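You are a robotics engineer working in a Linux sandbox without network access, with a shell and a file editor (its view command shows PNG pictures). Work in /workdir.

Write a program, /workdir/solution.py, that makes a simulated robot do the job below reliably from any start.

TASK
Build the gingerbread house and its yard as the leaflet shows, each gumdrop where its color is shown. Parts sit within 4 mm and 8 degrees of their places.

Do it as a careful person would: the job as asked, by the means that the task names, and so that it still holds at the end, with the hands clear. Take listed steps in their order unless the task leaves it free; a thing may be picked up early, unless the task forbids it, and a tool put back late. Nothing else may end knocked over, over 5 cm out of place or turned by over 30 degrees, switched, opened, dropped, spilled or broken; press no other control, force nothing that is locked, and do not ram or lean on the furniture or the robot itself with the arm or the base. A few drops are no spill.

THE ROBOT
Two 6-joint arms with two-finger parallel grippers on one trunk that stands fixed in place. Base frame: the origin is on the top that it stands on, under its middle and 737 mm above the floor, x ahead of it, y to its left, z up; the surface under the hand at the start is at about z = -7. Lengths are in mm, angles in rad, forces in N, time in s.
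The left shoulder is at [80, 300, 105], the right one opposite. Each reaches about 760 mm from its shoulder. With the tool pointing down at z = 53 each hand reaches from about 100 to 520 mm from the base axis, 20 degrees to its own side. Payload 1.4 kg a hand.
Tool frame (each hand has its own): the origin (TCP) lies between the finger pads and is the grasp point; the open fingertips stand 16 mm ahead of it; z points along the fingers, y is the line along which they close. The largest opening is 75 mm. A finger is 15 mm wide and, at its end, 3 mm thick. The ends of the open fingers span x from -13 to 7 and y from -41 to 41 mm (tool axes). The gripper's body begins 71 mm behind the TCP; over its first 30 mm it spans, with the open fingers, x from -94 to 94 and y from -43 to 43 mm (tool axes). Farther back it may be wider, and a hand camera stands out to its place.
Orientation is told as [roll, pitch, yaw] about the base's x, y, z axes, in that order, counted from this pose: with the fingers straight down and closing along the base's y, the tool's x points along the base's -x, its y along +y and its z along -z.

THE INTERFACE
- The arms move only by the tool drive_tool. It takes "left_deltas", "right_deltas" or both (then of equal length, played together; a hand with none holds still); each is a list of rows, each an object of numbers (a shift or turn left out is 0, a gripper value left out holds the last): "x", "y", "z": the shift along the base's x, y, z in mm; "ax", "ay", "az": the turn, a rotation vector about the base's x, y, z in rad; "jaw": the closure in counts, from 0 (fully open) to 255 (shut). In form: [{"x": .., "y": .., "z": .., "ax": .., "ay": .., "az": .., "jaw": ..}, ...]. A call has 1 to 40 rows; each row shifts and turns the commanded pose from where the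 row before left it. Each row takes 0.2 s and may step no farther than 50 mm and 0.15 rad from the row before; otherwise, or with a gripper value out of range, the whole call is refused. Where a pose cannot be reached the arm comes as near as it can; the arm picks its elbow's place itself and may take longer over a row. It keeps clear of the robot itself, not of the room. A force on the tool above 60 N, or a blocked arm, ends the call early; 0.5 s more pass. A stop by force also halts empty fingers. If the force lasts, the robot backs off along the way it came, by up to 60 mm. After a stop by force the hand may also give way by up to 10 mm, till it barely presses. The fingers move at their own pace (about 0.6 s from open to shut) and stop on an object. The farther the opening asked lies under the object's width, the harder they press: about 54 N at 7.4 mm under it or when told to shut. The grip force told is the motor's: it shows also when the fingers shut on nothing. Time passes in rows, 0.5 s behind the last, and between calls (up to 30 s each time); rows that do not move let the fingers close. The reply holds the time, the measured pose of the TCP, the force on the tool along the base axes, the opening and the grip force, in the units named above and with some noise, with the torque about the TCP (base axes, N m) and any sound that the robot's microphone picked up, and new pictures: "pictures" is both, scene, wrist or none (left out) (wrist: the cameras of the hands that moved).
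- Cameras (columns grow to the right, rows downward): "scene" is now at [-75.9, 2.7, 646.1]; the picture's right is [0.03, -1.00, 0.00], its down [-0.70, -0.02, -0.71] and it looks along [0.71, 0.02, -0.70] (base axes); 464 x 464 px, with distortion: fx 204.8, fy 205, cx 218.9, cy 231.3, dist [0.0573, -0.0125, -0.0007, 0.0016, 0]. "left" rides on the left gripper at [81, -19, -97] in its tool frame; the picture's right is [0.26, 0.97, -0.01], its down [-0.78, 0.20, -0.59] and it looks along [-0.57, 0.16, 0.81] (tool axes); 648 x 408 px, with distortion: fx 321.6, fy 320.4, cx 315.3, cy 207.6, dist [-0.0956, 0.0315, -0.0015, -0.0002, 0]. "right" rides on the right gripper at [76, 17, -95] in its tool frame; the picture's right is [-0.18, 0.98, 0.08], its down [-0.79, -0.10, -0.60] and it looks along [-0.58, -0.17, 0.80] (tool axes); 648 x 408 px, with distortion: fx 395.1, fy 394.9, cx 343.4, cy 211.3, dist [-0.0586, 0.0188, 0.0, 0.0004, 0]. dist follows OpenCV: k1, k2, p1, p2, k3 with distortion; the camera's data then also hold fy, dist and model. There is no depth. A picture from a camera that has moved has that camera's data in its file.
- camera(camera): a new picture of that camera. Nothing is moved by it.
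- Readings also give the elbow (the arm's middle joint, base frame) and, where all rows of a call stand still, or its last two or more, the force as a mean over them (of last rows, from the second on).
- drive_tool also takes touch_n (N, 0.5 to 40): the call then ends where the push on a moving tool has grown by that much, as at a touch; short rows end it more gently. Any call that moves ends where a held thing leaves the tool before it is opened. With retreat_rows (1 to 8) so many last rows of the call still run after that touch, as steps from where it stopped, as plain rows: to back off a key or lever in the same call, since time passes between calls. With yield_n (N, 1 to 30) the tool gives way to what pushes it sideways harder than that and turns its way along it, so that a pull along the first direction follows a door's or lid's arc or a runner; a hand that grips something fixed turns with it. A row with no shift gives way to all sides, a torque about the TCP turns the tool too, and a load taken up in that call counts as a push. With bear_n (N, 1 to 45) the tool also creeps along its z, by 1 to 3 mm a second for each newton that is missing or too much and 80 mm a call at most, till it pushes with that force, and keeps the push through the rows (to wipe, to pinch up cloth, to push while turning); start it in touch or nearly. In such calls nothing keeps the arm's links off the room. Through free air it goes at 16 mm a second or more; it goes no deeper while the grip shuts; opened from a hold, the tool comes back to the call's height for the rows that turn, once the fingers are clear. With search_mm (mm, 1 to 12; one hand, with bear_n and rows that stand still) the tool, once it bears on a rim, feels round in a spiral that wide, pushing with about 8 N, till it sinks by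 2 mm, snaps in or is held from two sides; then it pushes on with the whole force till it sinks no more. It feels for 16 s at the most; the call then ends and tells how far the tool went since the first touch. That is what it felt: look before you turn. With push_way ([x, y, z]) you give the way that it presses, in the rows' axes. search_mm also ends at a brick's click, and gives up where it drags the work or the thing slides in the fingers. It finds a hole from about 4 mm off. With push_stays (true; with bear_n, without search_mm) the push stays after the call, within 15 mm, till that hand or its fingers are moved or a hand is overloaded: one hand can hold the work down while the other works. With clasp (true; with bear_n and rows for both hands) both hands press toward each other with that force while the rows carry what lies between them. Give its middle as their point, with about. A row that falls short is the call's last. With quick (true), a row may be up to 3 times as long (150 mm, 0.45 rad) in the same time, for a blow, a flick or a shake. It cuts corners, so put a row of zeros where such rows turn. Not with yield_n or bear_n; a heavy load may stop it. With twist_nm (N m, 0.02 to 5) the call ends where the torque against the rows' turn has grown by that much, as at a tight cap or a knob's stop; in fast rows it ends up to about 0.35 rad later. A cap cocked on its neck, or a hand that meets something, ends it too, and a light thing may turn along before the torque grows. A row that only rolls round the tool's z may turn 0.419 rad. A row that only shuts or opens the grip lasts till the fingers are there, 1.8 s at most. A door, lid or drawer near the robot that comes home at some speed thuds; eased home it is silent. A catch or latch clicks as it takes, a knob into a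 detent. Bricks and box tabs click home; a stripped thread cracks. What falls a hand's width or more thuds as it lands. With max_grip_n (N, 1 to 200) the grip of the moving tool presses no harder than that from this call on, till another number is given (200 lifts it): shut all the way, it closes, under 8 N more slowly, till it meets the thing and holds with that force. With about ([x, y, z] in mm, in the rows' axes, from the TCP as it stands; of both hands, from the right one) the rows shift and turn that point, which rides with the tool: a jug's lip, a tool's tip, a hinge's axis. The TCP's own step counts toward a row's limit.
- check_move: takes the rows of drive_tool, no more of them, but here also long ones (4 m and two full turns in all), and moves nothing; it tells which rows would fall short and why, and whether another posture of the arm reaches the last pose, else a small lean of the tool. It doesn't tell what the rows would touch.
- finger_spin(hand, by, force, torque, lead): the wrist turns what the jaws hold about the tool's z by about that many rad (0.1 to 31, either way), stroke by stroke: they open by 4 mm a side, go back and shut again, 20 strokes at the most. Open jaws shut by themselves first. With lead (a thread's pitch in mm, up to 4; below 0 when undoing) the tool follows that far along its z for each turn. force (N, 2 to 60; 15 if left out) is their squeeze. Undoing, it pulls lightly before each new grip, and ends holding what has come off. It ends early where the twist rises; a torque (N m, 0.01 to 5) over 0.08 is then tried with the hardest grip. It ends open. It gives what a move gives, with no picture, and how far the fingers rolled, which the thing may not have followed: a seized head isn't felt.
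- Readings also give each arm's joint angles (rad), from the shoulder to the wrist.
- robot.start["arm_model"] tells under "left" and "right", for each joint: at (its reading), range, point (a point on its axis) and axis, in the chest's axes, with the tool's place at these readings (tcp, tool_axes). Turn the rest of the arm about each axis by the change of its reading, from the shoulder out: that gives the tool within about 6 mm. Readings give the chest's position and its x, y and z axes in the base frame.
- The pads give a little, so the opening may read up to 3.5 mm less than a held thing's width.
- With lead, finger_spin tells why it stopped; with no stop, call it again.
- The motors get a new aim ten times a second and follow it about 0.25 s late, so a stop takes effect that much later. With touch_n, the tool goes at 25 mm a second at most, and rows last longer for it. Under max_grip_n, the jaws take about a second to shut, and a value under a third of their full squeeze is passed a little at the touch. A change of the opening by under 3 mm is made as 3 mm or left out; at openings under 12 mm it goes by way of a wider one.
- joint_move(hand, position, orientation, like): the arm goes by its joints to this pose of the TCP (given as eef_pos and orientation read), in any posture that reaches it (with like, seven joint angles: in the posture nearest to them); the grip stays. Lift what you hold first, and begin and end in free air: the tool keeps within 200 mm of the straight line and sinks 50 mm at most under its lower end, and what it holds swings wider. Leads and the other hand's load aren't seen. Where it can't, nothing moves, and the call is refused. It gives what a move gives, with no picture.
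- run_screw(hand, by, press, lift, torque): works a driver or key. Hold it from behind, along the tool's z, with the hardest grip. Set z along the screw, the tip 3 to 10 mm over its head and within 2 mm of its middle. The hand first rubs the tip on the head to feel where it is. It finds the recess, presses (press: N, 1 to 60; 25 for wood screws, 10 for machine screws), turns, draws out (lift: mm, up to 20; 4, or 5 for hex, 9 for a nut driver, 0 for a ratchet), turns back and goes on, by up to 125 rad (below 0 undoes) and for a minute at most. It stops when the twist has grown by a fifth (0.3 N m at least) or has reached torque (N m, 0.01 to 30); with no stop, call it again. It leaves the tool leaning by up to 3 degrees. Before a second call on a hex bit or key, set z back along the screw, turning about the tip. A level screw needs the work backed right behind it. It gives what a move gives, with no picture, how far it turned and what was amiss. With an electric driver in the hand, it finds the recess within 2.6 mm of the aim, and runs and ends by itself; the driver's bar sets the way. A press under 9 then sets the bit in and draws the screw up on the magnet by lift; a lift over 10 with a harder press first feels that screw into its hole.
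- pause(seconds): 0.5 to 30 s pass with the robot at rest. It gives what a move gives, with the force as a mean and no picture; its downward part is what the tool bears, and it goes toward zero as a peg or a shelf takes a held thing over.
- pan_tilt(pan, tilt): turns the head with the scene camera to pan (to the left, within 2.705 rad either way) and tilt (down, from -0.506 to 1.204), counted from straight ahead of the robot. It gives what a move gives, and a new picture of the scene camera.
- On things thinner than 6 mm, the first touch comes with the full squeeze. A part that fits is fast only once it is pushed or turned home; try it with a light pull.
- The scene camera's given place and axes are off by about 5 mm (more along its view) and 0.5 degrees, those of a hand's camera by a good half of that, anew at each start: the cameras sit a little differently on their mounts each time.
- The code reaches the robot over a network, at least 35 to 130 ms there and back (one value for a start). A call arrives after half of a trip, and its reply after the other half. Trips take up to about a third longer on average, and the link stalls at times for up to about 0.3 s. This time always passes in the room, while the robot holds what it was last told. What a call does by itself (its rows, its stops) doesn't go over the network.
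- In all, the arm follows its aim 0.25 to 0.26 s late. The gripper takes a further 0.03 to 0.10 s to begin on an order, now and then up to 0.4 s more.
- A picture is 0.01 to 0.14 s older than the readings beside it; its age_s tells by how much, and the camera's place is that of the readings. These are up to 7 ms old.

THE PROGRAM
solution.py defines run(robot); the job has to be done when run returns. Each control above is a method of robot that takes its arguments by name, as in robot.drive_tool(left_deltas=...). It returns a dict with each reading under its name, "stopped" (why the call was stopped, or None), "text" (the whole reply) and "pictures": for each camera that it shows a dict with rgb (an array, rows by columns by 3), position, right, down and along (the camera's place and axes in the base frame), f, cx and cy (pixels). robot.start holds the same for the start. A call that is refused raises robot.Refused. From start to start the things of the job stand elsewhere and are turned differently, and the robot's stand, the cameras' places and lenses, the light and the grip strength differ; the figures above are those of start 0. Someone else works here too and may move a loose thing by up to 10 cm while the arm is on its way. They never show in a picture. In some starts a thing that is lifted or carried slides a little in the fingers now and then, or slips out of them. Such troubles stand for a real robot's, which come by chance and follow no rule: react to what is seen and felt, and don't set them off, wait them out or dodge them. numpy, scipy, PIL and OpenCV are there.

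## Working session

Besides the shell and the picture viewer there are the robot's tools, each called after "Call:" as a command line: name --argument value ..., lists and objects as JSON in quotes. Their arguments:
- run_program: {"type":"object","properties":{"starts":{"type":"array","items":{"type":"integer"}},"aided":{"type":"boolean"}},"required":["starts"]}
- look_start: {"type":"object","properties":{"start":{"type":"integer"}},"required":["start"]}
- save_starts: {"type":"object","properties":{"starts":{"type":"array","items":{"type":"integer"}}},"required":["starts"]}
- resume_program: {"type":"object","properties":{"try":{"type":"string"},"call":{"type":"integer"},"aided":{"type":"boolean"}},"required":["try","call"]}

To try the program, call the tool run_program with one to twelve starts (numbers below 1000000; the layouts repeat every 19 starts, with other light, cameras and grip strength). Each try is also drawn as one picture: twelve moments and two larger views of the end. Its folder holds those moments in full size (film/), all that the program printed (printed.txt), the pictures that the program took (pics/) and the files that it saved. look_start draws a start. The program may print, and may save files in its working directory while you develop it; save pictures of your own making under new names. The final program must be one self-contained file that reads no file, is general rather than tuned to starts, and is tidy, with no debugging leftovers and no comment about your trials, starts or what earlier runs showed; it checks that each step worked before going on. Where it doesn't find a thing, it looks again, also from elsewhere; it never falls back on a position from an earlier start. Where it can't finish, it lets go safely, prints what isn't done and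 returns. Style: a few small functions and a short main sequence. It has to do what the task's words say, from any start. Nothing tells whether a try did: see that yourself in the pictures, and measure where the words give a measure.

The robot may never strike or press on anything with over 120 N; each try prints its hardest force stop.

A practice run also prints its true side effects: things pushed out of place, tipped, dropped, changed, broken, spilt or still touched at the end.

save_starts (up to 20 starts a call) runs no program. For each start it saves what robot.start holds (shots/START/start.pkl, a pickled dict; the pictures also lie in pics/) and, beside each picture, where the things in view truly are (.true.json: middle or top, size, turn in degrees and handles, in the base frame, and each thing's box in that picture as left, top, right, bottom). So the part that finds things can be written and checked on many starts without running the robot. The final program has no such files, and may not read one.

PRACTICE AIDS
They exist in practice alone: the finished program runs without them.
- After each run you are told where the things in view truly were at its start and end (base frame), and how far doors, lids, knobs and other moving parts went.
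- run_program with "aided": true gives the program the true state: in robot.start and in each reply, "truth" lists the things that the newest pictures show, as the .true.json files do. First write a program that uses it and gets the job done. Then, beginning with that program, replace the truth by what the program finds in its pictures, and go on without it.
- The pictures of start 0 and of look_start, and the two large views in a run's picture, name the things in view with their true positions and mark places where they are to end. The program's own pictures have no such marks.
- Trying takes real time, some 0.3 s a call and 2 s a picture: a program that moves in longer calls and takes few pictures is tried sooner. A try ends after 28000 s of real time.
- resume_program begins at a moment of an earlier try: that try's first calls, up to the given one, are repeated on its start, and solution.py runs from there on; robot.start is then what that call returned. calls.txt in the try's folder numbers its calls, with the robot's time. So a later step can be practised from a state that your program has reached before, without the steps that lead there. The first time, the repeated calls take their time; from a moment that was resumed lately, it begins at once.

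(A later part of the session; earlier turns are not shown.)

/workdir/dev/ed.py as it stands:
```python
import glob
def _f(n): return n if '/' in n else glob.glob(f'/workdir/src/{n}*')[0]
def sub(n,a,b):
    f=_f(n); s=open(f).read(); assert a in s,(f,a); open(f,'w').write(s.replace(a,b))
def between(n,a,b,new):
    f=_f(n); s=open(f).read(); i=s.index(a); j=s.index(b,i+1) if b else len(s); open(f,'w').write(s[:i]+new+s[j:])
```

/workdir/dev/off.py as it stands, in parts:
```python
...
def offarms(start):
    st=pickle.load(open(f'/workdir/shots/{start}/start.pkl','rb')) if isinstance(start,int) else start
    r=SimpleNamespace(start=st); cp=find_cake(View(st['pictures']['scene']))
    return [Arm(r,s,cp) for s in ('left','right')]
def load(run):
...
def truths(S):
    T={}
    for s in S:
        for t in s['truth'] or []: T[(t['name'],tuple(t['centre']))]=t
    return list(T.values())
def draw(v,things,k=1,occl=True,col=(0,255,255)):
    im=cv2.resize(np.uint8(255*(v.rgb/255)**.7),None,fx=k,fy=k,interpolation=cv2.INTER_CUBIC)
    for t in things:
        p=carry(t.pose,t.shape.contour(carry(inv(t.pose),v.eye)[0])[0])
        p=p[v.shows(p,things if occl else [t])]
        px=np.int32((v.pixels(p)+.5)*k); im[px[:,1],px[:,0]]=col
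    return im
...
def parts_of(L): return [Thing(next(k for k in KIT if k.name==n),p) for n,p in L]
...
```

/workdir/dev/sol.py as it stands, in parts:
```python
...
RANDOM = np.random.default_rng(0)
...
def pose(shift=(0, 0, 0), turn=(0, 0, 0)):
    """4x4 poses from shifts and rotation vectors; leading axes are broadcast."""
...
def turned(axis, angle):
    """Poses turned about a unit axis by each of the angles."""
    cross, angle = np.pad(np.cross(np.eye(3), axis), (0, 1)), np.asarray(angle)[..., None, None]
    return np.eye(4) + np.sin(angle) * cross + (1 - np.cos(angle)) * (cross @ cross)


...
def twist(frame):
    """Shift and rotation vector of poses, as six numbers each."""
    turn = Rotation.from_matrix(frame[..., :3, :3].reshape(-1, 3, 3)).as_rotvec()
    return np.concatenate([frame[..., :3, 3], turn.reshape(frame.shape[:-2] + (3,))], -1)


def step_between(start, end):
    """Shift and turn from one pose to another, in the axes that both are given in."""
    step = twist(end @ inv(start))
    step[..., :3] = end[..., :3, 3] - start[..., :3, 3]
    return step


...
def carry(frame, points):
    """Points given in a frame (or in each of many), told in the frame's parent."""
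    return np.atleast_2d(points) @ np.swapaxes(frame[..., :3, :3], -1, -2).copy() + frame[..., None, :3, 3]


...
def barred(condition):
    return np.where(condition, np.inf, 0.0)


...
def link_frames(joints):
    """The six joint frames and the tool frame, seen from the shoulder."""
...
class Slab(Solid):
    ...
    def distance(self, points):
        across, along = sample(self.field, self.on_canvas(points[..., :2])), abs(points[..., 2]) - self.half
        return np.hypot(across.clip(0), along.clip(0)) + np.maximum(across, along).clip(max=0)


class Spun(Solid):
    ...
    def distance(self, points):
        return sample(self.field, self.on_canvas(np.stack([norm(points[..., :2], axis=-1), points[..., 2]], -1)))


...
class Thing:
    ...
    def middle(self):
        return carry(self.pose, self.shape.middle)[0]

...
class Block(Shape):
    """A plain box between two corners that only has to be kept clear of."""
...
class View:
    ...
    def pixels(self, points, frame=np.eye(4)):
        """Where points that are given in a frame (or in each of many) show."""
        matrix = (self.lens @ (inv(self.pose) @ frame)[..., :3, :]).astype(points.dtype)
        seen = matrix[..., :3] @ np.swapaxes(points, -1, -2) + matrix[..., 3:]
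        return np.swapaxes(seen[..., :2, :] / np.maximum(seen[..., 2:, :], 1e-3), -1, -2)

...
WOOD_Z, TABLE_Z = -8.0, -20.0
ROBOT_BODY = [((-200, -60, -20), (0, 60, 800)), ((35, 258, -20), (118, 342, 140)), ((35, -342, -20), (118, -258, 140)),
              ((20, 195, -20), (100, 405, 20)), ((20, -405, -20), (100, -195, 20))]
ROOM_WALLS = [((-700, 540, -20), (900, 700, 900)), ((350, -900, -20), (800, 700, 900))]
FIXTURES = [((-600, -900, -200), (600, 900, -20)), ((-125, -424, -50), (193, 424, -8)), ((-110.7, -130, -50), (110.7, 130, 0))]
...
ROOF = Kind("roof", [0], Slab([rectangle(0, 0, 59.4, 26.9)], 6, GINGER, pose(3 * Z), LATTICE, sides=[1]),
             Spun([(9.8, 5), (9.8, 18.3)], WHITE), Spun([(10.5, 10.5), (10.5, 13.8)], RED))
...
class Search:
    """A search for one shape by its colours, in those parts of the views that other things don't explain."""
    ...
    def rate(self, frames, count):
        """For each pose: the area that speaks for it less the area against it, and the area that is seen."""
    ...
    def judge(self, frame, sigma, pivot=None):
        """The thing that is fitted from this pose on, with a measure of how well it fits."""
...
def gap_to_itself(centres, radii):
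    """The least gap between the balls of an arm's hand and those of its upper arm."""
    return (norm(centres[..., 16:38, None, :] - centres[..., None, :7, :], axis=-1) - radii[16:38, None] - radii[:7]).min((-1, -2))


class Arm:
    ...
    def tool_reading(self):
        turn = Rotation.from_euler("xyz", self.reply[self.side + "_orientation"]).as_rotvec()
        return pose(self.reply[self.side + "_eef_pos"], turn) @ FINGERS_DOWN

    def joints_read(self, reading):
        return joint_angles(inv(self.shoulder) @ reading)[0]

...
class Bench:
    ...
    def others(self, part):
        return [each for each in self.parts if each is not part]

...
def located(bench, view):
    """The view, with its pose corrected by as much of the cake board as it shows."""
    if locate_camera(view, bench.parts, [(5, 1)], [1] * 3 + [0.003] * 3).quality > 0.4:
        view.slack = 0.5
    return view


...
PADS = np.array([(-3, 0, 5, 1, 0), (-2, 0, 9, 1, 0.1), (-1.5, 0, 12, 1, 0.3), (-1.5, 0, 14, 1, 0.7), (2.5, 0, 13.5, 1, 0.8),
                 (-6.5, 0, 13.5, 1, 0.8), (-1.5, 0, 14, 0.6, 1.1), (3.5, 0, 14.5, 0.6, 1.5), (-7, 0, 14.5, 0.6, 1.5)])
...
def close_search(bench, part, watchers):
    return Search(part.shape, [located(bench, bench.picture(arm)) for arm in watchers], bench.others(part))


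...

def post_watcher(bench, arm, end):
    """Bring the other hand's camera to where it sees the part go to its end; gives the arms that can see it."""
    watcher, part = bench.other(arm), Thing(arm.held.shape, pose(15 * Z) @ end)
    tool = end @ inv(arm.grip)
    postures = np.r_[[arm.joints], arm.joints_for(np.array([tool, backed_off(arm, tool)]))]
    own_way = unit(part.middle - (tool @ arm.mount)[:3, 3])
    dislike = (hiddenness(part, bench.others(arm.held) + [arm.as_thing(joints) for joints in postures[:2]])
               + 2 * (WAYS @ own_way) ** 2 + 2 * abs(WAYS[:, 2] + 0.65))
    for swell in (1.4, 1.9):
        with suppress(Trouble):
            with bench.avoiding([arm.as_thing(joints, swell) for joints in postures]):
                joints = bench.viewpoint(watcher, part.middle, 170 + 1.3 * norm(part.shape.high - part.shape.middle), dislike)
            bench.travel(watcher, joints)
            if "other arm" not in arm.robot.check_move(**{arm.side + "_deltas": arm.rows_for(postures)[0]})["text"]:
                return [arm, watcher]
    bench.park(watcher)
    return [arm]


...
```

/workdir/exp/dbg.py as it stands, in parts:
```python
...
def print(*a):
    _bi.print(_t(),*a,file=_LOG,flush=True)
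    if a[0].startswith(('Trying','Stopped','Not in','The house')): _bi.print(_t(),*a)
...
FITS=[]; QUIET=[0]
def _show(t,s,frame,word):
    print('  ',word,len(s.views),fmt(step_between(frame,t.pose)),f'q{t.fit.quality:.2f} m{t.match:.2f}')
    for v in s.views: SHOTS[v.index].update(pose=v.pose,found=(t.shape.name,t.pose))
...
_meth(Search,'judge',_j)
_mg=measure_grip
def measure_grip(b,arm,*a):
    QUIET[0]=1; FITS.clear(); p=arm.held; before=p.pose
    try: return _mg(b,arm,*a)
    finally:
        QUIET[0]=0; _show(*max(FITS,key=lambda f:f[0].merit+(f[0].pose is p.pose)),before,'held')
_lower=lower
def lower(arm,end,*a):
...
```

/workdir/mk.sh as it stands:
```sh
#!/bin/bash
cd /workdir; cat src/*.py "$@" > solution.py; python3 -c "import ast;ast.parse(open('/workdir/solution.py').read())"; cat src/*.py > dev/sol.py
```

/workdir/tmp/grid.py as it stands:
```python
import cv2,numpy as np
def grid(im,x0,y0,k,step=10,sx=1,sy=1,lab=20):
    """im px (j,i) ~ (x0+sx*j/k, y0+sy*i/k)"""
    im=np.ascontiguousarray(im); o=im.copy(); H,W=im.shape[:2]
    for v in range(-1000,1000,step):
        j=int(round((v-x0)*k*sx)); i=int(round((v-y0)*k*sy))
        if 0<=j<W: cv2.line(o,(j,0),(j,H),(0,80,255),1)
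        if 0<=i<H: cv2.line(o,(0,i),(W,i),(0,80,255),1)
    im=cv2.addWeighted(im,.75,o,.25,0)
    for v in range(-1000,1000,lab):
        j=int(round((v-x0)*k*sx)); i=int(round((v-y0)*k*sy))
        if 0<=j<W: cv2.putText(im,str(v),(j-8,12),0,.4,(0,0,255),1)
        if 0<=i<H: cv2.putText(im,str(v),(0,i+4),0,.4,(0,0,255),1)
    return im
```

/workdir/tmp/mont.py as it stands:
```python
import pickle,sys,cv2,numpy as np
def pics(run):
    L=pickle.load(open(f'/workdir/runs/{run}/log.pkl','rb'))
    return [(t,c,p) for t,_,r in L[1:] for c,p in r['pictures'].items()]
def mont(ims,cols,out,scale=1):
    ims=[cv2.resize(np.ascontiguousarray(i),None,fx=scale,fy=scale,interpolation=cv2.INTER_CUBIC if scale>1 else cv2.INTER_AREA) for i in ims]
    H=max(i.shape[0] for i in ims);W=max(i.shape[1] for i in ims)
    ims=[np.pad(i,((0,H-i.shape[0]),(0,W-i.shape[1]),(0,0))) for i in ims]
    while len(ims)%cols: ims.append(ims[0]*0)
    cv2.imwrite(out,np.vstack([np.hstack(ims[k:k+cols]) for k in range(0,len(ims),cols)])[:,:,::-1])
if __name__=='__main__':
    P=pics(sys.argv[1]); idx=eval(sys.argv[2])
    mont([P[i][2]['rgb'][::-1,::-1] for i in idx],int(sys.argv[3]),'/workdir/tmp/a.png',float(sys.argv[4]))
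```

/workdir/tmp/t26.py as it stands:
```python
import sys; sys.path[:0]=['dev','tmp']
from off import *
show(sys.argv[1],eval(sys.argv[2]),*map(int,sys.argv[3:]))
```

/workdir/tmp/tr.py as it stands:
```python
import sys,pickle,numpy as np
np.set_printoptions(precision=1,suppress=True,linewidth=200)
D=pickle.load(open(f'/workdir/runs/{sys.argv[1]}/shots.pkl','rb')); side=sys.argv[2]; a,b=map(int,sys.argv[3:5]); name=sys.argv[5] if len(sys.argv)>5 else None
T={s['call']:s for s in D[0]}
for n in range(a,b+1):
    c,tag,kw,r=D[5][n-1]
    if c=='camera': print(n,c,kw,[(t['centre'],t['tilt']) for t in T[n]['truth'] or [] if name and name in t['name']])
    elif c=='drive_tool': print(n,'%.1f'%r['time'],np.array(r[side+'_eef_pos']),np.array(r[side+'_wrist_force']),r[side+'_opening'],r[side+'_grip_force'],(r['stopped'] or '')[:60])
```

```bash
cd /workdir && cat > tmp/t33.py <<'E'
import sys,re; sys.path[:0]=['dev','tmp']
from off import *
from scipy.optimize import least_squares
L=pickle.load(open('runs/029_start45/self.pkl','rb')); D=pickle.load(open('runs/029_start45/shots.pkl','rb'))
A=dict(zip(('left','right'),offarms(D[1])))
np.set_printoptions(precision=0)
def balls(s,o,j):
    a=A[s]; a.frames=lambda j:a.shoulder@link_frames(j); return a.balls(j,o)
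O=[];H=[]
for s,o,w,p,t in L:
    m=re.search(r"\(row (\d+): the arm would meet the robot's body; short by ([\d.]+) mm",t)
    if m:
        k=int(m[1])-1; H.append(balls(s,o,p[k])[0]); O.append(balls(s,o,p[k-2])[0])
    elif 'every' in t and w: O.append(balls(s,o,p[-3])[0])
for run,ns in (('028_start45',(776,790,804)),('028_start50',(594,600)),('028_start48',(673,820))):
    D=pickle.load(open(f'runs/{run}/shots.pkl','rb')); AA=offarms(D[1])
    for n in ns:
            r=D[5][n-1][3]
            side='left' if 'left hand out' in r['text'] else 'right'; a=AA[side=='right']; a.reply=r; a.frames=lambda j:a.shoulder@link_frames(j)
            H.append(a.balls(a.joints_read(a.tool_reading()),a.opening)[0])
r=balls(s,o,p[0])[1]; O,H=np.array(O),np.array(H)
def gaps(p,c,full=False):
    m=c.copy(); m[...,1]=abs(m[...,1])
    g=[(Block((60-p[0],300-p[1],-20),(60+p[0],300+p[1],p[2])).distance(m[:,12:])-r[12:]).min(1),
       (norm(m[:,12:]-(60,300,50),axis=-1)-r[12:]).min(1)-p[3],
       (norm(c[:,12:]-c[:,:1],axis=-1)-r[12:]).min(1)-p[4],
       gap_to_itself(c,r)-p[5],
       (Block((-40,-p[7],-20),(p[6],p[7],p[8])).distance(m[:,16:])-r[16:]).min(1),
       (norm(c[:,12:]-np.c_[[80]*len(c),-300*np.sign(c[:,0,1]),[105]*len(c)][:,None],axis=-1)-r[12:]).min(1)-p[4]]
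    return np.array(g).T if full else np.min(g,0)
p0=np.r_[55,110,50,66,72,10,42,40,150]+0.
f=lambda p:np.r_[2*gaps(p,H).clip(0),gaps(p,O).clip(max=0),.05*(p-p0)]
p=least_squares(f,p0,loss='soft_l1',f_scale=4).x; print(p)
print([(int(x.min()),int(x.argmin())) for x in sorted(gaps(p,H,True),key=np.min)[-22:]]); print([(int(x.min()),int(x.argmin())) for x in sorted(gaps(p,O,True),key=np.min)[:60:2]]); print(gaps(p,H[-7:],True))
E
OMP_NUM_THREADS=1 python3 tmp/t33.py
```

```text
[ 39. 114.  53.  39.  43. -10.  63.  -6. 151.]
[(0, 2), (1, 0), (1, 0), (1, 0), (1, 0), (1, 0), (2, 2), (2, 0), (2, 0), (2, 0), (2, 0), (3, 2), (3, 0), (4, 2), (4, 2), (4, 0), (5, 3), (5, 0), (5, 2), (5, 0), (254, 3), (273, 3)]
[(-34, 0), (-13, 4), (-11, 0), (-10, 0), (-9, 0), (-8, 0), (-7, 2), (-6, 0), (-5, 0), (-5, 0), (-4, 0), (-4, 3), (-4, 2), (-4, 2), (-3, 0), (-3, 3), (-3, 0), (-2, 0), (-2, 2), (-2, 0), (-2, 3), (-2, 2), (-2, 3), (-1, 2), (-1, 0), (-1, 0), (0, 0), (0, 2), (0, 0), (0, 2)]
[[ -2.  35.  15.  25. 366. 617.]
 [ -0.  30.  13.  23. 359. 614.]
 [ -1.  26.  11.  21. 357. 612.]
 [170. 207. 156. 127.   1. 201.]
 [159. 198. 148. 123.   1. 198.]
 [103. 168. 208. 214. -15. 134.]
 [149. 198. 188. 184. -13. 167.]]
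```

```bash
cd /workdir && grep -B4 -A5 "isn't where" runs/028_start45/log.txt | cut -c1-200; python3 tmp/tr.py 028_start45 right 336 352 "roof" | grep camera;  python3 tmp/tr.py 028_start45 right 678 695 "pumpkin" | grep camera; tail -42 runs/028_start39/log.txt | cut -c1-120
```

```text
[332]    judge 2 (0.5 -1.6 0.4 | -0.9 0.7 -0.2) q0.21 m-0.39
[337] INSPECT roof [ 60.5 123.7  -0.1] moved 124.6 tilt 5 q0.55 m0.72
[337]   PLAN left cost 1.7 to [28.8 32.6 76. ] hold [ 3.1  5.4 25.6] tilts 19 26
[343]    judge 1 (0.3 0.4 -0.0 | -0.0 0.0 0.1) q0.18 m0.18
[343] Trying again: the roof isn't where it was.
[348] INSPECT roof [ 50.4 113.6  14.5] moved 20.4 tilt 9 q0.62 m0.74
[348]   PLAN left cost 1.1 to [28.8 32.6 76. ] hold [ 2.8  4.8 23.8] tilts 19 26
[353]    judge 1 (0.4 0.4 0.0 | 0.0 0.0 0.0) q0.63 m0.67
[365]    grip True w19.5 18.2/8.2 17.6/13.6 17.6/15.3
[373]    held 2 (1.1 2.3 -6.2 | 0.8 0.5 0.9) q0.56 m0.50
--
[676]   SITS tree True [ 0.7  0.7 -0.1] tilt 1.3 yaw -4.4
[681] INSPECT pumpkin [  -1.8 -340.5    6.8] moved 1.3 tilt 0 q0.49 m0.61
[681]   PLAN right cost 0.7 to [-43.5 -78.9   0. ] hold [ 0.2 -0.6 22.6] tilts 10 10
[685]    judge 1 (0.0 0.0 -0.0 | -0.0 0.0 -0.0) q0.01 m-0.81
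[685] Trying again: the pumpkin isn't where it was.
[690] INSPECT pumpkin [  45.2 -272.4    3.5] moved 82.8 tilt 0 q0.00 m0.00
[692] INSPECT pumpkin [ -95.1 -336.     5.1] moved 93.4 tilt 0 q0.50 m0.66
[692]   PLAN right cost 0.8 to [-43.5 -78.9   0. ] hold [-0.4  0.4 22.6] tilts 10 10
[696]    judge 1 (1.2 -0.9 -0.0 | 0.0 0.0 -0.0) q0.36 m0.58
[701]    grip True w28.5 27.7/2.9
337 camera {'camera': 'right'} [([375.0, 51.0, 32.0], 9), ([344.0, -294.0, 27.0], 0)]
343 camera {'camera': 'left'} [([375.0, 51.0, 32.0], 9), ([344.0, -294.0, 27.0], 0)]
346 camera {'camera': 'left'} [([375.0, 51.0, 32.0], 9), ([344.0, -294.0, 27.0], 0)]
348 camera {'camera': 'left'} [([375.0, 51.0, 32.0], 9), ([344.0, -294.0, 27.0], 0)]
679 camera {'camera': 'right'} [([294.0, -407.0, 22.0], 0)]
681 camera {'camera': 'right'} [([294.0, -407.0, 22.0], 0)]
685 camera {'camera': 'right'} [([225.0, -400.0, 22.0], 0)]
688 camera {'camera': 'right'} []
690 camera {'camera': 'right'} []
692 camera {'camera': 'right'} [([202.0, -397.0, 22.0], 0)]
[872]    held 2 (-0.7 -0.8 -0.3 | -0.2 0.4 0.2) q0.62 m0.62
[877]    lower 0.3,-0.6,4.1/0 0.2,-0.3,-0.1/1
[881]    judge 2 (-0.6 -0.1 0.4 | -0.1 0.1 -0.0) q0.57 m0.65
[881]   SITS purple gumdrop True [-0.3 -0.4  0.3] tilt 0.1 yaw 59.9
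[891]    judge 4 (-1.5 -0.5 0.3 | -0.4 1.2 -1.0) q0.59 m0.36
[891]   SITS gable True [ 0.1 -0.7  0.1] tilt 0.4 yaw 0.1
[891]    judge 4 (0.4 -0.0 0.1 | -0.1 0.2 0.5) q0.56 m0.32
[891]   SITS gable True [ 0.1 -0.3  0.3] tilt 0.5 yaw 0.3
[891]    judge 4 (-0.3 0.2 -0.1 | 0.2 -0.0 -0.3) q0.54 m0.10
[891]   SITS wall True [0.2 0.2 0.6] tilt 1.4 yaw -0.4
[891]    judge 4 (-0.2 -0.8 0.1 | -0.8 0.1 0.1) q0.54 m0.45
[891]   SITS wall True [-0.1 -0.3  0.2] tilt 0.3 yaw 0.2
[891]    judge 4 (-0.3 -0.2 0.5 | 0.5 -0.1 -0.2) q0.75 m0.43
[891]   SITS roof True [ 0.1  0.3 -0.2] tilt 0.1 yaw -0.2
[891]    judge 4 (-0.3 -0.0 0.2 | 0.0 0.3 0.1) q0.64 m0.32
[891]   SITS roof True [-1.4 -0.2 -0.2] tilt 0.7 yaw -0.0
[891]    judge 4 (-0.5 -1.4 -0.6 | -0.4 -0.0 0.3) q0.58 m0.07
[891]   SITS ridge True [-0.1  0.3  0.4] tilt 0.2 yaw -0.2
[891]    judge 4 (0.0 0.0 0.0 | -0.0 0.0 0.0) q0.00 m0.00
[897] INSPECT chimney [ 28.6   0.8 113.3] moved 0.4 tilt 1 q0.54 m0.00
[899] INSPECT chimney [ 28.4   0.7 113.3] moved 0.6 tilt 0 q0.53 m0.33
[899]   SITS chimney True [-0.5  0.7 -1. ] tilt 0.5 yaw 59.9
[899]    judge 4 (0.3 0.4 -1.1 | 0.5 -0.8 -0.0) q0.63 m0.66
[899]   SITS fence True [-0.   0.9 -0.6] tilt 2.2 yaw -0.3
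[899]    judge 4 (-0.1 -0.2 -0.8 | -0.6 0.4 -0.1) q0.64 m0.63
[899]   SITS fence True [-0.3 -0.2 -0.4] tilt 1.0 yaw -0.2
[899]    judge 4 (-0.1 -0.2 -0.7 | 0.6 -0.6 0.3) q0.51 m0.52
[899]   SITS tree True [ 0.7 -0.1 -0.5] tilt 2.4 yaw 4.6
[899]    judge 4 (0.4 1.5 -0.8 | 0.6 0.6 -0.1) q0.57 m0.42
[899]   SITS tree True [ 0.5  1.8 -0.7] tilt 0.5 yaw -0.9
[899]    judge 4 (0.0 -0.5 -0.6 | -0.1 0.1 0.0) q0.51 m0.73
[899]   SITS pumpkin True [ 0.6  0.1 -0.2] tilt 0.4 yaw 44.7
[899]    judge 4 (0.1 -0.7 -0.8 | -0.1 -0.2 0.0) q0.58 m0.69
[899]   SITS red gumdrop True [ 0.4 -0.9  0.3] tilt 0.6 yaw -15.2
[899]    judge 4 (0.4 -0.1 0.2 | 0.0 -0.0 -0.0) q0.60 m0.77
[899]   SITS green gumdrop True [ 0.2 -0.2  2.2] tilt 0.1 yaw 30.2
[899]    judge 4 (-0.2 -0.6 0.2 | -0.1 -0.2 -0.0) q0.47 m0.56
[899]   SITS yellow gumdrop True [-0.4 -0.7 -0.3] tilt 0.3 yaw 75.0
[899]    judge 4 (-0.2 -0.2 0.1 | 0.1 -0.1 0.0) q0.52 m0.62
[899]   SITS purple gumdrop True [-0.5 -0.6  0.4] tilt 0.2 yaw 59.9
[900] The house and its yard are built.
[900] END pictures 213 cpu 85 time 1657.1
```

```bash
cd /workdir && sed -n '/^\[2[6-9][0-9]\] INSPECT roof/,/^\[4[0-2][0-9]\]/p' runs/028_start45/log.txt | cut -c1-250; python3 tmp/tr.py 028_start45 right 285 333 "roof"
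```

```text
[285] INSPECT roof [ -49.5 -209.    10. ] moved 0.5 tilt 0 q0.76 m0.78
[285]   PLAN left cost 1.4 to [28.8 32.6 76. ] hold [-4.8 -4.8 24.9] tilts 40 29
[290]    judge 1 (1.0 0.0 -0.1 | 0.0 0.0 0.1) q0.55 m0.54
[302]    grip True w19.5 18.2/5.0 17.9/8.3 17.9/9.7 17.4/14.3
[309]    held 2 (0.8 0.7 1.9 | 1.1 0.5 -1.2) q0.32 m0.23
[315]    held 2 (2.0 -0.5 0.8 | -1.7 -0.3 -1.3) q0.44 m0.18
[319]    held 2 (0.2 -0.6 0.3 | -0.9 -0.2 -0.4) q0.48 m0.34
[328]    lower 0.0,-0.0,5.8/0 0.8,-0.4,4.1/0 2.3,-0.7,3.4/2 W1.9,0.8,2.3/-0 1.8,0.7,2.1/0
[332]    judge 2 (0.5 -1.6 0.4 | -0.9 0.7 -0.2) q0.21 m-0.39
[337] INSPECT roof [ 60.5 123.7  -0.1] moved 124.6 tilt 5 q0.55 m0.72
[337]   PLAN left cost 1.7 to [28.8 32.6 76. ] hold [ 3.1  5.4 25.6] tilts 19 26
[343]    judge 1 (0.3 0.4 -0.0 | -0.0 0.0 0.1) q0.18 m0.18
[343] Trying again: the roof isn't where it was.
[348] INSPECT roof [ 50.4 113.6  14.5] moved 20.4 tilt 9 q0.62 m0.74
[348]   PLAN left cost 1.1 to [28.8 32.6 76. ] hold [ 2.8  4.8 23.8] tilts 19 26
[353]    judge 1 (0.4 0.4 0.0 | 0.0 0.0 0.0) q0.63 m0.67
[365]    grip True w19.5 18.2/8.2 17.6/13.6 17.6/15.3
[373]    held 2 (1.1 2.3 -6.2 | 0.8 0.5 0.9) q0.56 m0.50
[377]    held 2 (0.7 0.5 -0.4 | 0.2 -0.1 0.0) q0.58 m0.47
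[383]    lower -0.1,-0.0,6.5/0 0.6,-0.1,4.5/-1 -0.1,0.1,1.5/0 0.1,-0.2,-0.3/1
[387]    judge 2 (-0.9 -0.0 0.2 | -0.3 0.3 -0.4) q0.68 m0.58
[387]   SITS roof True [-0.6 -0.1 -0.2] tilt 0.6 yaw -0.1
[392] INSPECT roof [  40.5 -225.8   10.2] moved 2.2 tilt 0 q0.74 m0.74
[392]   PLAN right cost 0.8 to [ 28.8 -32.6  76. ] hold [ 1.4 -0.4 25. ] tilts 0 42
[397]    judge 1 (0.2 -0.3 -0.1 | 0.0 -0.0 0.0) q0.81 m0.71
[406]    grip True w19.5 17.9/7.8 17.9/10.2 17.6/14.7
285 camera {'camera': 'right'} [([254.0, -271.0, 27.0], 0), ([344.0, -294.0, 27.0], 0)]
286 520.6 [ 318.5 -340.3  279.9] [-0.7  1.2 -1.1] 17.4 0.0 
287 521.3 [ 318.5 -340.5  279.9] [ 0.  -0.3 -0.9] 17.4 0.1 
288 528.7 [ 318.5 -340.5  279.9] [-0.7 -0.1 -0.3] 17.4 0.1 
289 529.6 [ 318.6 -340.5  279.9] [-0.3 -0.1 -1.1] 17.4 0.1 
290 camera {'camera': 'left'} [([254.0, -271.0, 27.0], 0), ([344.0, -294.0, 27.0], 0)]
291 531.1 [ 318.5 -340.5  279.9] [-0.1 -0.2 -0.8] 17.4 0.0 
292 532.3 [ 318.5 -340.5  279.9] [ 0.5 -0.4  0.3] 17.4 0.1 
293 533.2 [ 318.5 -340.5  279.9] [ 0.1 -0.4  0.2] 17.4 0.2 
294 534.3 [ 318.5 -340.5  279.9] [-0.1  0.2 -0.9] 17.4 0.0 
295 535.2 [ 318.5 -340.5  279.9] [-0.2 -0.1  0.1] 17.4 0.1 
296 536.3 [ 318.5 -340.5  279.9] [-0.1  0.  -0.4] 17.4 0.0 
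297 537.5 [ 318.5 -340.5  279.9] [-0.1 -0.2 -0.2] 17.4 0.0 
298 538.4 [ 318.5 -340.5  279.9] [-0.3  0.2  0.6] 17.4 0.1 
299 539.2 [ 318.5 -340.5  279.9] [ 0.1  0.5 -0.3] 17.4 0.1 
300 540.1 [ 318.5 -340.5  279.9] [-0.1 -0.1 -0.4] 17.4 0.0 
301 540.9 [ 318.5 -340.5  279.9] [-0.6  0.4 -0.4] 17.4 0.0 
302 541.8 [ 318.5 -340.5  279.9] [-0.2  1.2  0.2] 17.4 0.0 
303 543.0 [ 318.5 -340.5  279.9] [-0.8 -0.5 -0.1] 17.4 0.1 
304 544.4 [ 318.5 -340.5  279.9] [-0.4  0.4  0.1] 17.4 0.0 
305 552.9 [ 318.5 -340.5  279.9] [-0.2  0.6  0.1] 17.4 0.1 
306 559.9 [ 453.  -112.4  182.9] [-0.9  0.2  0.1] 17.4 0.1 
308 camera {'camera': 'left'} [([351.0, -21.0, 126.0], 42), ([344.0, -294.0, 27.0], 0)]
309 camera {'camera': 'right'} [([351.0, -21.0, 126.0], 42), ([344.0, -294.0, 27.0], 0)]
310 561.8 [ 453.  -112.3  182.9] [-0.5  0.7 -0.3] 17.4 0.0 
311 562.7 [ 453.  -112.4  182.9] [-0.3  0.   0.1] 17.4 0.1 
312 563.6 [ 453.  -112.4  182.9] [-0.2 -0.3 -0.4] 17.4 0.1 
313 564.6 [ 453.  -112.4  182.9] [ 0.2  0.2 -0.7] 17.4 0.0 
314 camera {'camera': 'left'} [([350.0, -22.0, 110.0], 43), ([344.0, -294.0, 27.0], 0)]
315 camera {'camera': 'right'} [([350.0, -22.0, 110.0], 43), ([344.0, -294.0, 27.0], 0)]
316 566.0 [ 453.  -112.4  182.9] [-1.5 -0.5  0.1] 17.4 0.1 
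317 566.9 [ 453.  -112.4  182.9] [-0.9  0.5 -0.6] 17.4 0.1 
318 camera {'camera': 'left'} [([348.0, -22.0, 110.0], 41), ([344.0, -294.0, 27.0], 0)]
319 camera {'camera': 'right'} [([348.0, -22.0, 110.0], 41), ([344.0, -294.0, 27.0], 0)]
320 568.3 [ 453.  -112.4  182.9] [0.5 0.3 0.1] 17.4 0.0 
321 569.3 [ 453.  -112.4  182.9] [-0.6 -0.2 -0.8] 17.4 0.1 
322 570.2 [ 453.  -112.4  182.9] [-0.2 -0.6 -0.2] 17.4 0.0 
323 571.2 [ 453.  -112.4  182.9] [-1.2  0.1 -0.8] 17.4 0.0 
324 572.3 [ 453.  -112.4  182.9] [ 0.  -0.5 -0.5] 17.4 0.1 
325 573.5 [ 453.  -112.4  182.9] [ 0.2 -0.4  0.3] 17.4 0.1 
326 574.6 [ 453.  -112.4  182.9] [-1.2 -0.5  0. ] 17.4 0.1 
327 577.2 [ 453.  -112.4  182.9] [-1.5  0.1 -0.2] 17.4 0.1 
328 578.3 [ 453.  -112.4  182.9] [-0.1 -0.2 -0.6] 17.4 0.2 
329 579.2 [ 453.  -112.4  182.9] [-0.7  0.   1.1] 17.4 0.0 
330 581.4 [ 453.  -112.4  182.9] [-0.6 -0.3  0.9] 17.4 0.1 
331 camera {'camera': 'left'} [([375.0, 51.0, 32.0], 9), ([344.0, -294.0, 27.0], 0)]
332 camera {'camera': 'right'} [([375.0, 51.0, 32.0], 9), ([344.0, -294.0, 27.0], 0)]
333 585.6 [ 453.  -112.4  182.9] [-0.5  0.6  0.7] 17.4 0.1 
```

```bash
cd /workdir && python3 tmp/tr.py 028_start45 left 302 331 "roof" | cut -c1-100; OMP_NUM_THREADS=1 python3 tmp/t26.py 028_start45 "[318,319,331,332]" 1 0 2
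```

```text
302 541.8 [ 248.2 -268.7   50.6] [-0.2 -1.3 -0.3] 17.4 14.3 
303 543.0 [ 248.6 -266.7   62.3] [ 0.9 -0.7 -0.4] 17.4 13.9 
304 544.4 [ 250.6 -267.2   78.4] [ 0.4 -3.4  0.5] 17.4 13.7 
305 552.9 [349.9 -15.5 142.5] [-1.   1.2 -1.8] 17.4 13.5 
306 559.9 [350.3 -15.  142.7] [-0.6  1.2 -0.5] 17.4 13.5 
308 camera {'camera': 'left'} [([351.0, -21.0, 126.0], 42), ([344.0, -294.0, 27.0], 0)]
309 camera {'camera': 'right'} [([351.0, -21.0, 126.0], 42), ([344.0, -294.0, 27.0], 0)]
310 561.8 [347.  -15.9 126.5] [ 2.1 -2.8  1.4] 17.4 13.6 
311 562.7 [348.3 -14.3 126.2] [-0.3 -0.6 -0.3] 17.4 13.5 
312 563.6 [349.5 -15.5 128. ] [ 1.4 -2.6 -0.7] 17.4 13.6 
313 564.6 [347.8 -16.6 126.7] [ 0.  -1.1  0. ] 17.4 13.5 
314 camera {'camera': 'left'} [([350.0, -22.0, 110.0], 43), ([344.0, -294.0, 27.0], 0)]
315 camera {'camera': 'right'} [([350.0, -22.0, 110.0], 43), ([344.0, -294.0, 27.0], 0)]
316 566.0 [345.  -16.5 128.1] [-1.8  1.2  0. ] 17.4 13.9 
317 566.9 [346.  -16.7 127.5] [ 0.1  0.2 -0.4] 17.4 14.5 
318 camera {'camera': 'left'} [([348.0, -22.0, 110.0], 41), ([344.0, -294.0, 27.0], 0)]
319 camera {'camera': 'right'} [([348.0, -22.0, 110.0], 41), ([344.0, -294.0, 27.0], 0)]
320 568.3 [346.8 -16.  128.2] [-1.7  1.8 -1.8] 17.4 13.9 
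321 569.3 [344.8 -17.2 128.4] [-0.4 -0.3  0. ] 17.4 13.3 
322 570.2 [346.3 -16.4 127.9] [-0.6  0.9  0.3] 17.4 13.6 
323 571.2 [346.7 -15.  127.1] [ 0.9  0.3 -0.7] 17.4 13.7 
324 572.3 [346.1 -16.1 123.5] [ 0.  -0.7  0.4] 17.4 13.8 
325 573.5 [347.5 -15.8 121.7] [0.9 0.4 0. ] 17.4 13.9 
326 574.6 [348.3 -16.6 120.9] [-0.2  0.8  1.8] 17.4 13.3 
327 577.2 [348.5 -14.8 119.9] [-0.3  0.7 -0.1] 17.4 13.4 
328 578.3 [347.4 -15.8 119.7] [-0.1  0.   0. ] 17.4 13.6 
329 579.2 [347.9 -16.5 120.2] [-0.4 -0.2  0.4] 29.4 0.1 
330 581.4 [330.6 -10.8 156.2] [ 0.2 -0.2  0.3] 29.4 0.1 
331 camera {'camera': 'left'} [([375.0, 51.0, 32.0], 9), ([344.0, -294.0, 27.0], 0)]
```

View /workdir/tmp/a.png

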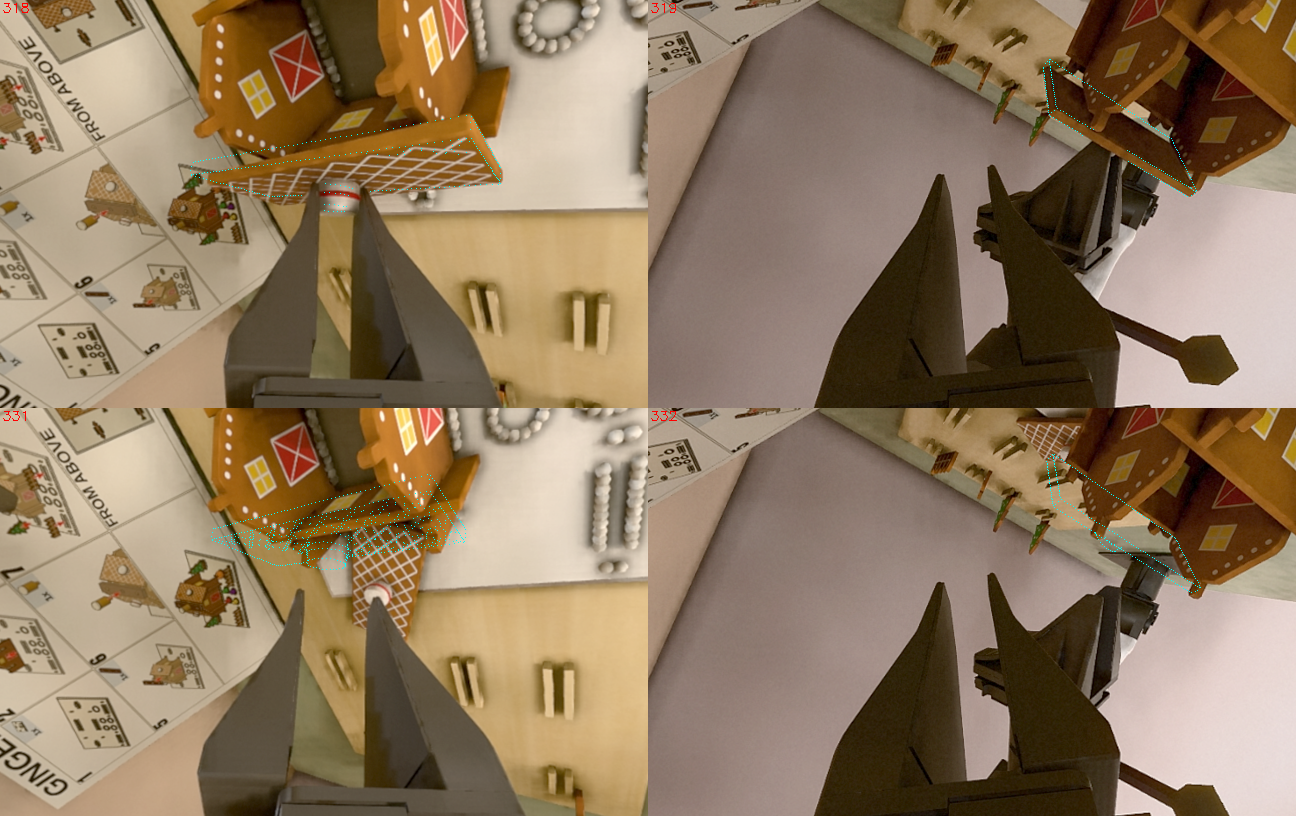

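```bash
cd /workdir && PYTHONPATH=dev python3 - <<'E'
from ed import *
between('35','ROBOT_BODY =','ROOM_WALLS','''ROBOT_BODY = ([((-200, -60, -20), (0, 60, 800)), ((-60, -45, -20), (56, 45, 155)), ((-150, -60, 560), (40, 60, 800))]
              + [((35, y - 42, -20), (118, y + 42, 140)) for y in (300, -300)]
              + [((20, y - 115, -20), (102, y + 115, 56)) for y in (300, -300)])
''')
between('80','def measure_grip','def post_watcher','''def refit_grip(search, tool, frame, flat):
    """The best fit for a held part, which may have slid or turned between the pads."""
    def pinched(frames):
        return search.shape.distance(carry(inv(frames) @ tool, PADS[:, :3])).min(-1) < 0

    pads, askew = tool @ pose(9 * Z), 0.002 if flat else 0.03
    sigma = np.array((3, 1.5, 3, askew, 0.04, askew))
    slips = RANDOM.normal(0, sigma * (2, 0, 2, 4, 5, 4), (3000, 6)) * (RANDOM.random((3000, 6)) < 0.6)
    slips[:2] = np.outer((-4, -8), np.r_[tool[2, :3] * (1, 0, 1), 0, 0, 0])
    frames = pads @ pose(slips[:, :3], slips[:, 3:]) @ inv(pads) @ frame
    rated = frames[np.argsort(barred(~pinched(frames)) - search.rate(frames, 300)[0])[:5]]
    best = first = search.judge(frame, sigma, pads)
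    first.merit += 0.02
    for start in [*frames[:2], *rated, *frame @ turned(Z, np.multiply(askew, (-4, 4)))]:
        fit = search.judge(start, sigma, pads)
        if fit.merit > best.merit and pinched(fit.pose):
            best = fit
    return best


def measure_grip(bench, arm, watchers):
    """Correct the pose of the held part, if the cameras can make it out."""
    found = refit_grip(close_search(bench, arm.held, watchers), arm.tool, arm.held.pose, arm.opening < 8)
    if found.likely:
        arm.held.pose, arm.grip = found.pose, inv(arm.tool) @ found.pose


''')
sub('exp/dbg.py','''_mg=measure_grip
def measure_grip(b,arm,*a):
    QUIET[0]=1; FITS.clear(); p=arm.held; before=p.pose
    try: return _mg(b,arm,*a)
    finally:
        QUIET[0]=0; _show(*max(FITS,key=lambda f:f[0].merit+(f[0].pose is p.pose)),before,'held')
''','''_mg=refit_grip
def refit_grip(s,tool,frame,*a):
    QUIET[0]=1; r=_mg(s,tool,frame,*a); QUIET[0]=0; FITS.clear(); _show(r,s,frame,'held'); return r
''')
E
./mk.sh exp/dbg.py; cat > tmp/t34.py <<'E'
import sys; sys.path[:0]=['dev','tmp']
from off import *
def held_cases(run):
    B,S,V=load(run); tr=B.D[5]; i=0
    while i<len(S):
        s=S[i]; g=[i]
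        while i+1<len(S) and S[i+1]['call']==S[i]['call']+1: i+=1; g.append(i)
        i+=1
        last=next(t[3] for t in tr[s['call']-1::-1] if t[0]=='drive_tool')
        if s['tag'].startswith('put') and last[s['side']+'_grip_force']>.8 and 'found' in s:
            a=B.arms[s['side']=='right']; tool=a.frames(s['joints'])[6]; B.parts=parts_of(s['parts'])
            p=min((p for p in B.parts if p.shape.name==s['found'][0]),key=lambda p:norm(p.middle-tool[:3,3]))
            vs=[located(B,V(k)) for k in g]
            yield B,s,p,tool,vs
if __name__=='__main__':
  for run in sys.argv[1:]:
    n=0; t0=time.time()
    for B,s,p,tool,vs in held_cases(run):
        se=Search(p.shape,vs,B.others(p)); f=refit_grip(se,tool,p.pose,s['opening']<8); n+=1
        o=se.judge(s['found'][1],[.01]*3+[1e-4]*3); d=step_between(o.pose@pose(p.shape.middle),f.pose@pose(p.shape.middle))
        if norm(d[:3])>1 or norm(d[3:])>.025 or not f.sure:
            print(run,s['call'],p.shape.name,d[:3].round(1),np.degrees(d[3:]).round(1),'old q%.2f m%.2f new q%.2f m%.2f'%(o.fit.quality,o.match,f.fit.quality,f.match),'chg %.1f'%norm(f.middle-p.middle))
    print(run,n,time.time()-t0)
E
export OMP_NUM_THREADS=1; python3 tmp/t34.py 028_start45 028_start48 022_start8 022_start56 > tmp/o1 & python3 tmp/t34.py 028_start39 028_start50 022_start39 022_start45 > tmp/o2; wait; cat tmp/o1 tmp/o2
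```

```text
028_start45 308 roof [ 1.2  3.1 -1. ] [-3.1  0.2  2.5] old q0.33 m0.23 new q0.44 m0.25 chg 3.8
028_start45 314 roof [-1.4  2.8 -0.7] [-1.3  1.   4. ] old q0.44 m0.18 new q0.50 m0.15 chg 2.7
028_start45 708 pumpkin [ 0.4  0.2 -0.1] [  0.7  -3.2 -12.3] old q0.43 m-0.04 new q0.46 m0.01 chg 0.3
028_start45 714 pumpkin [-0.   0.4  0.5] [ 0.  -0.1 -0. ] old q0.48 m-0.09 new q0.49 m-0.09 chg 0.9
028_start45 750 red gumdrop [ 0.2 -0.3 -0.2] [ 1.9  6.4 10.4] old q0.48 m-0.17 new q0.49 m-0.16 chg 1.2
028_start45 754 red gumdrop [-0. -0.  0.] [-0. -0.  0.] old q0.40 m-0.23 new q0.41 m-0.23 chg 0.6
028_start45 35 20.906713247299194
028_start48 242 wall [0. 0. 0.] [-0.  0. -0.] old q0.53 m0.03 new q0.53 m0.03 chg 3.7
028_start48 419 chimney [-0.   0.   0.1] [ -0.1   0.3 -13.3] old q0.53 m0.45 new q0.55 m0.45 chg 3.5
028_start48 426 chimney [-0. -0. -0.] [-0.  -0.1 -0. ] old q0.38 m0.21 new q0.37 m0.21 chg 0.4
028_start48 501 fence [-0.9 -1.8  1.8] [-0. -0. -0.] old q0.42 m0.59 new q0.51 m0.60 chg 5.1
028_start48 590 tree [ 0.3 -0.5  1. ] [0.1 0.1 0.5] old q0.45 m0.43 new q0.51 m0.52 chg 4.4
028_start48 683 pumpkin [-0.   0.  -0.1] [ 0. -0. -0.] old q0.43 m-0.02 new q0.46 m-0.02 chg 0.6
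028_start48 717 red gumdrop [-28.2  -0.4 -12.8] [ 1.  18.5 -6.8] old q0.33 m0.00 new q0.33 m-0.50 chg 0.6
028_start48 724 red gumdrop [-33.1  -2.7 -34.8] [-9.3 39.7 -8.6] old q0.22 m-0.30 new q0.10 m-0.77 chg 20.9
028_start48 731 red gumdrop [-31.6  -0.   -5.9] [-0.  15.2  0.1] old q0.13 m-0.07 new q0.11 m-0.81 chg 0.5
028_start48 747 red gumdrop [-29.4   0.4 -32. ] [-4.8 20.5 -0.2] old q0.12 m-0.26 new q0.12 m-0.75 chg 20.3
028_start48 754 red gumdrop [ 9.3  0.9 -1.6] [ 2.8  3.2 -0.1] old q0.19 m-0.54 new q0.10 m-0.73 chg 21.7
028_start48 767 red gumdrop [-28.3  -0.1 -28.1] [-0.1 35.7 -0.1] old q0.27 m-0.07 new q0.11 m-0.81 chg 0.4
028_start48 781 red gumdrop [-25.6  -2.4 -42.4] [ 4.3 40.4 -4.4] old q0.15 m-0.13 new q0.12 m-0.81 chg 14.5
028_start48 792 red gumdrop [-29.7  -5.6 -36.3] [  6.4  32.9 -11.9] old q0.22 m-0.33 new q0.11 m-0.77 chg 18.3
028_start48 42 23.40719175338745
022_start8 474 chimney [-0. -0. -0.] [-0.   0.1 -0. ] old q0.55 m0.01 new q0.54 m0.01 chg 1.4
022_start8 479 chimney [ 0. -0. -0.] [-0.   0.1 -0. ] old q0.46 m0.00 new q0.48 m0.00 chg 0.3
022_start8 707 pumpkin [ 0.1 -0.6  0.4] [-11.6  -1.5 -11.8] old q0.40 m-0.15 new q0.40 m-0.14 chg 2.8
022_start8 710 pumpkin [-0.1 -3.4 -9.4] [ -5.   -0.9 -18. ] old q0.40 m-0.12 new q0.42 m-0.09 chg 10.4
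022_start8 742 red gumdrop [ 3.2 -2.  -3.2] [ 5.9 10.1 -0. ] old q0.11 m0.01 new q0.21 m-0.10 chg 0.8
022_start8 33 21.662097930908203
022_start56 198 wall [-0.   0.   0.1] [-0. -0.  0.] old q0.38 m0.14 new q0.38 m0.14 chg 1.1
022_start56 517 chimney [-0.1  0.   0.2] [0.1 0.4 6.9] old q0.52 m0.21 new q0.52 m0.25 chg 0.4
022_start56 520 chimney [-0. -0.  0.] [0.  0.1 0. ] old q0.52 m0.03 new q0.52 m0.03 chg 0.7
022_start56 736 pumpkin [ 0.6 -0.  -0.9] [ 5.7 -6.1  6.4] old q0.38 m0.11 new q0.39 m0.07 chg 1.6
022_start56 739 pumpkin [ 0.6  0.3 -0.2] [ 0.9 -3.1  4.7] old q0.37 m0.12 new q0.41 m0.11 chg 0.6
022_start56 774 red gumdrop [ 0.6 -0.5 -0.5] [-22.  -38.5   0.2] old q0.14 m0.00 new q0.21 m-0.13 chg 0.9
022_start56 37 22.161678075790405
028_start39 564 tree [-0.2 -0.4  0.1] [ 1.7 -0.7  0.7] old q0.51 m0.52 new q0.54 m0.52 chg 0.9
028_start39 604 tree [-0.4  0.7  2.3] [ 1.5 -0.4  0.5] old q0.47 m0.42 new q0.57 m0.47 chg 3.3
028_start39 688 pumpkin [-0.1 -0.6 -0.2] [-18.1  10.7   0. ] old q0.40 m0.35 new q0.43 m0.42 chg 0.7
028_start39 724 red gumdrop [-0.3 -0.   0.1] [-0.   6.3 -0. ] old q0.38 m0.28 new q0.47 m0.37 chg 2.2
028_start39 728 red gumdrop [ 0.4 -0.5 -0.3] [-5.8 -0.   3.2] old q0.32 m0.22 new q0.36 m0.24 chg 1.0
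028_start39 785 green gumdrop [-0.4 -0.2 -0.9] [-4.6  2.4 -1.8] old q0.38 m0.60 new q0.45 m0.61 chg 2.1
028_start39 822 yellow gumdrop [-0.5 -0.1  0.7] [-2.1  7.1  2.2] old q0.39 m0.44 new q0.44 m0.51 chg 2.0
028_start39 826 yellow gumdrop [-0.1  0.1 -0.1] [ 0.  -0.1 -6.9] old q0.57 m0.57 new q0.62 m0.58 chg 0.9
028_start39 830 yellow gumdrop [-0.  -0.1  0. ] [ 0.   0.1 -6.9] old q0.63 m0.62 new q0.65 m0.61 chg 0.5
028_start39 867 purple gumdrop [-0.4 -0.3 -0.2] [-2.1  8.5  0. ] old q0.44 m0.56 new q0.59 m0.60 chg 1.8
028_start39 871 purple gumdrop [-0.2 -0.1 -0.2] [ 0.3  0.  12.6] old q0.61 m0.62 new q0.63 m0.63 chg 1.3
028_start39 41 23.117137670516968
028_start50 28 16.908090591430664
022_start39 392 chimney [-0.7 -0.6  0.1] [ 2.7 -3.  -0.1] old q0.55 m0.22 new q0.61 m0.23 chg 3.7
022_start39 397 chimney [ 0.2 -0.3 -0. ] [  1.7   1.7 -17. ] old q0.54 m0.22 new q0.56 m0.26 chg 0.6
022_start39 476 fence [ 0.1 -0.2 -0.1] [-1.3 -1.2 -0.2] old q0.55 m0.68 new q0.58 m0.69 chg 1.6
022_start39 591 tree [-0.1  0.8  3. ] [2.9 0.7 0.2] old q0.41 m0.30 new q0.46 m0.38 chg 3.7
022_start39 594 tree [ 0.1 -1.  -0.7] [ 4.   0.8 -0.1] old q0.40 m0.39 new q0.42 m0.39 chg 2.1
022_start39 608 tree [-0.4 -0.8 -1.4] [ 0.3 -1.2  0. ] old q0.40 m0.38 new q0.44 m0.37 chg 1.5
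022_start39 774 red gumdrop [-0.2 -0.8  0.4] [-7.9  4.7  6.7] old q0.27 m-0.03 new q0.33 m0.02 chg 2.0
022_start39 39 22.770036458969116
022_start45 396 chimney [ 0.  0. -0.] [ 0.  0. -0.] old q0.46 m0.00 new q0.46 m0.00 chg 0.5
022_start45 598 pumpkin [0.  0.  0.1] [ 0. -0. -0.] old q0.53 m0.02 new q0.52 m0.02 chg 0.8
022_start45 601 pumpkin [-0.  0.  0.] [ 0.  0. -0.] old q0.49 m-0.00 new q0.50 m-0.00 chg 0.2
022_start45 28 16.013028383255005
```

```bash
cd /workdir && cat > tmp/t35.py <<'E'
import sys; sys.path[:0]=['dev','tmp']
from t34 import *
for B,s,p,tool,vs in held_cases('028_start45'):
    if p.shape is ROOF: print(s['call'],[(t['centre'],t['yaw'],t['tilt']) for t in s['truth'] if 'roof' in t['name'] and t['centre'][2]>100])
    if s['call']==318:
        se=Search(p.shape,vs,B.others(p)); out=[]
        for a in range(-16,17,4):
            f=se.judge(p.pose@turned(Z,np.radians(a)),(3,1.5,3,.03,.04,.03),tool@pose(9*Z)); d=twist(inv(p.pose)@f.pose)
            print(a,d[:3],np.degrees(d[3:]),f.fit.quality,f.match); out.append(f)
        f=max(out,key=lambda f:f.merit)
        cv2.imwrite('tmp/a.png',np.hstack([cv2.getRectSubPix(draw(v,[f],2),(720,400),tuple(map(float,2*v.pixels(f.middle[None])[0]))) for v in vs])[...,::-1])
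        print([(v.slack,twist(inv(v.arm.frames(v.joints)[6]@v.arm.mount)@v.pose)*(1,1,1,57,57,57)) for v in vs])
print([(t['name'],t['size']) for t in truths(B.D[0]) if 'gum' in t['name']][:4])
E
OMP_NUM_THREADS=1 python3 tmp/t35.py
```

```text
308 [([351.0, -21.0, 126.0], 177.0, 42)]
314 [([350.0, -22.0, 110.0], 178.0, 43)]
318 [([348.0, -22.0, 110.0], 179.0, 41)]
-16 [ 0.31 -1.02 -0.21] [ -2.4   -0.19 -15.79] 0.31142362625641995 0.28512290799166456
-12 [ 0.06 -0.29  0.02] [ -1.92  -0.49 -11.53] 0.31614027468006317 0.2957643827209456
-8 [ 0.4  -1.42  0.01] [-2.83 -0.15 -7.63] 0.34634290527391276 0.311904065571799
-4 [ 0.32 -0.34 -0.3 ] [-1.48  0.22 -1.76] 0.45943905768315035 0.34158303105626403
0 [ 0.29 -0.34 -0.24] [-0.86  0.05 -0.6 ] 0.473626110771268 0.3409380011708528
4 [ 0.31 -0.06  0.07] [-0.78 -0.16  0.88] 0.42440094216548235 0.355485411664383
8 [0.39 0.88 0.13] [0.91 0.1  8.53] 0.2850160883400019 0.30685045636827624
12 [0.71 1.02 0.44] [ 0.41 -0.82 12.82] 0.328308685528992 0.2947984376996783
16 [-1.14  0.29  0.69] [-0.05 -0.38 15.3 ] 0.32046423965571347 0.28459007819362064
[(0.5, array([-0.31,  0.07, -0.22, -0.03, -0.01, -0.02])), (1.8, array([ 0.04, -0.06, -0.04,  0.01,  0.01,  0.  ]))]
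372 [([348.0, -24.0, 128.0], -3.0, 42)]
376 [([347.0, -25.0, 117.0], -4.0, 43)]
412 [([348.0, -25.0, 101.0], -4.0, 42), ([343.0, -104.0, 128.0], 177.0, 42)]
419 [([348.0, -25.0, 101.0], -4.0, 42), ([344.0, -104.0, 111.0], 177.0, 39)]
[('red gumdrop', [17.0, 17.0, 19.0]), ('green gumdrop', [17.0, 17.0, 19.0]), ('yellow gumdrop', [17.0, 17.0, 19.0]), ('purple gumdrop', [17.0, 17.0, 19.0])]
```

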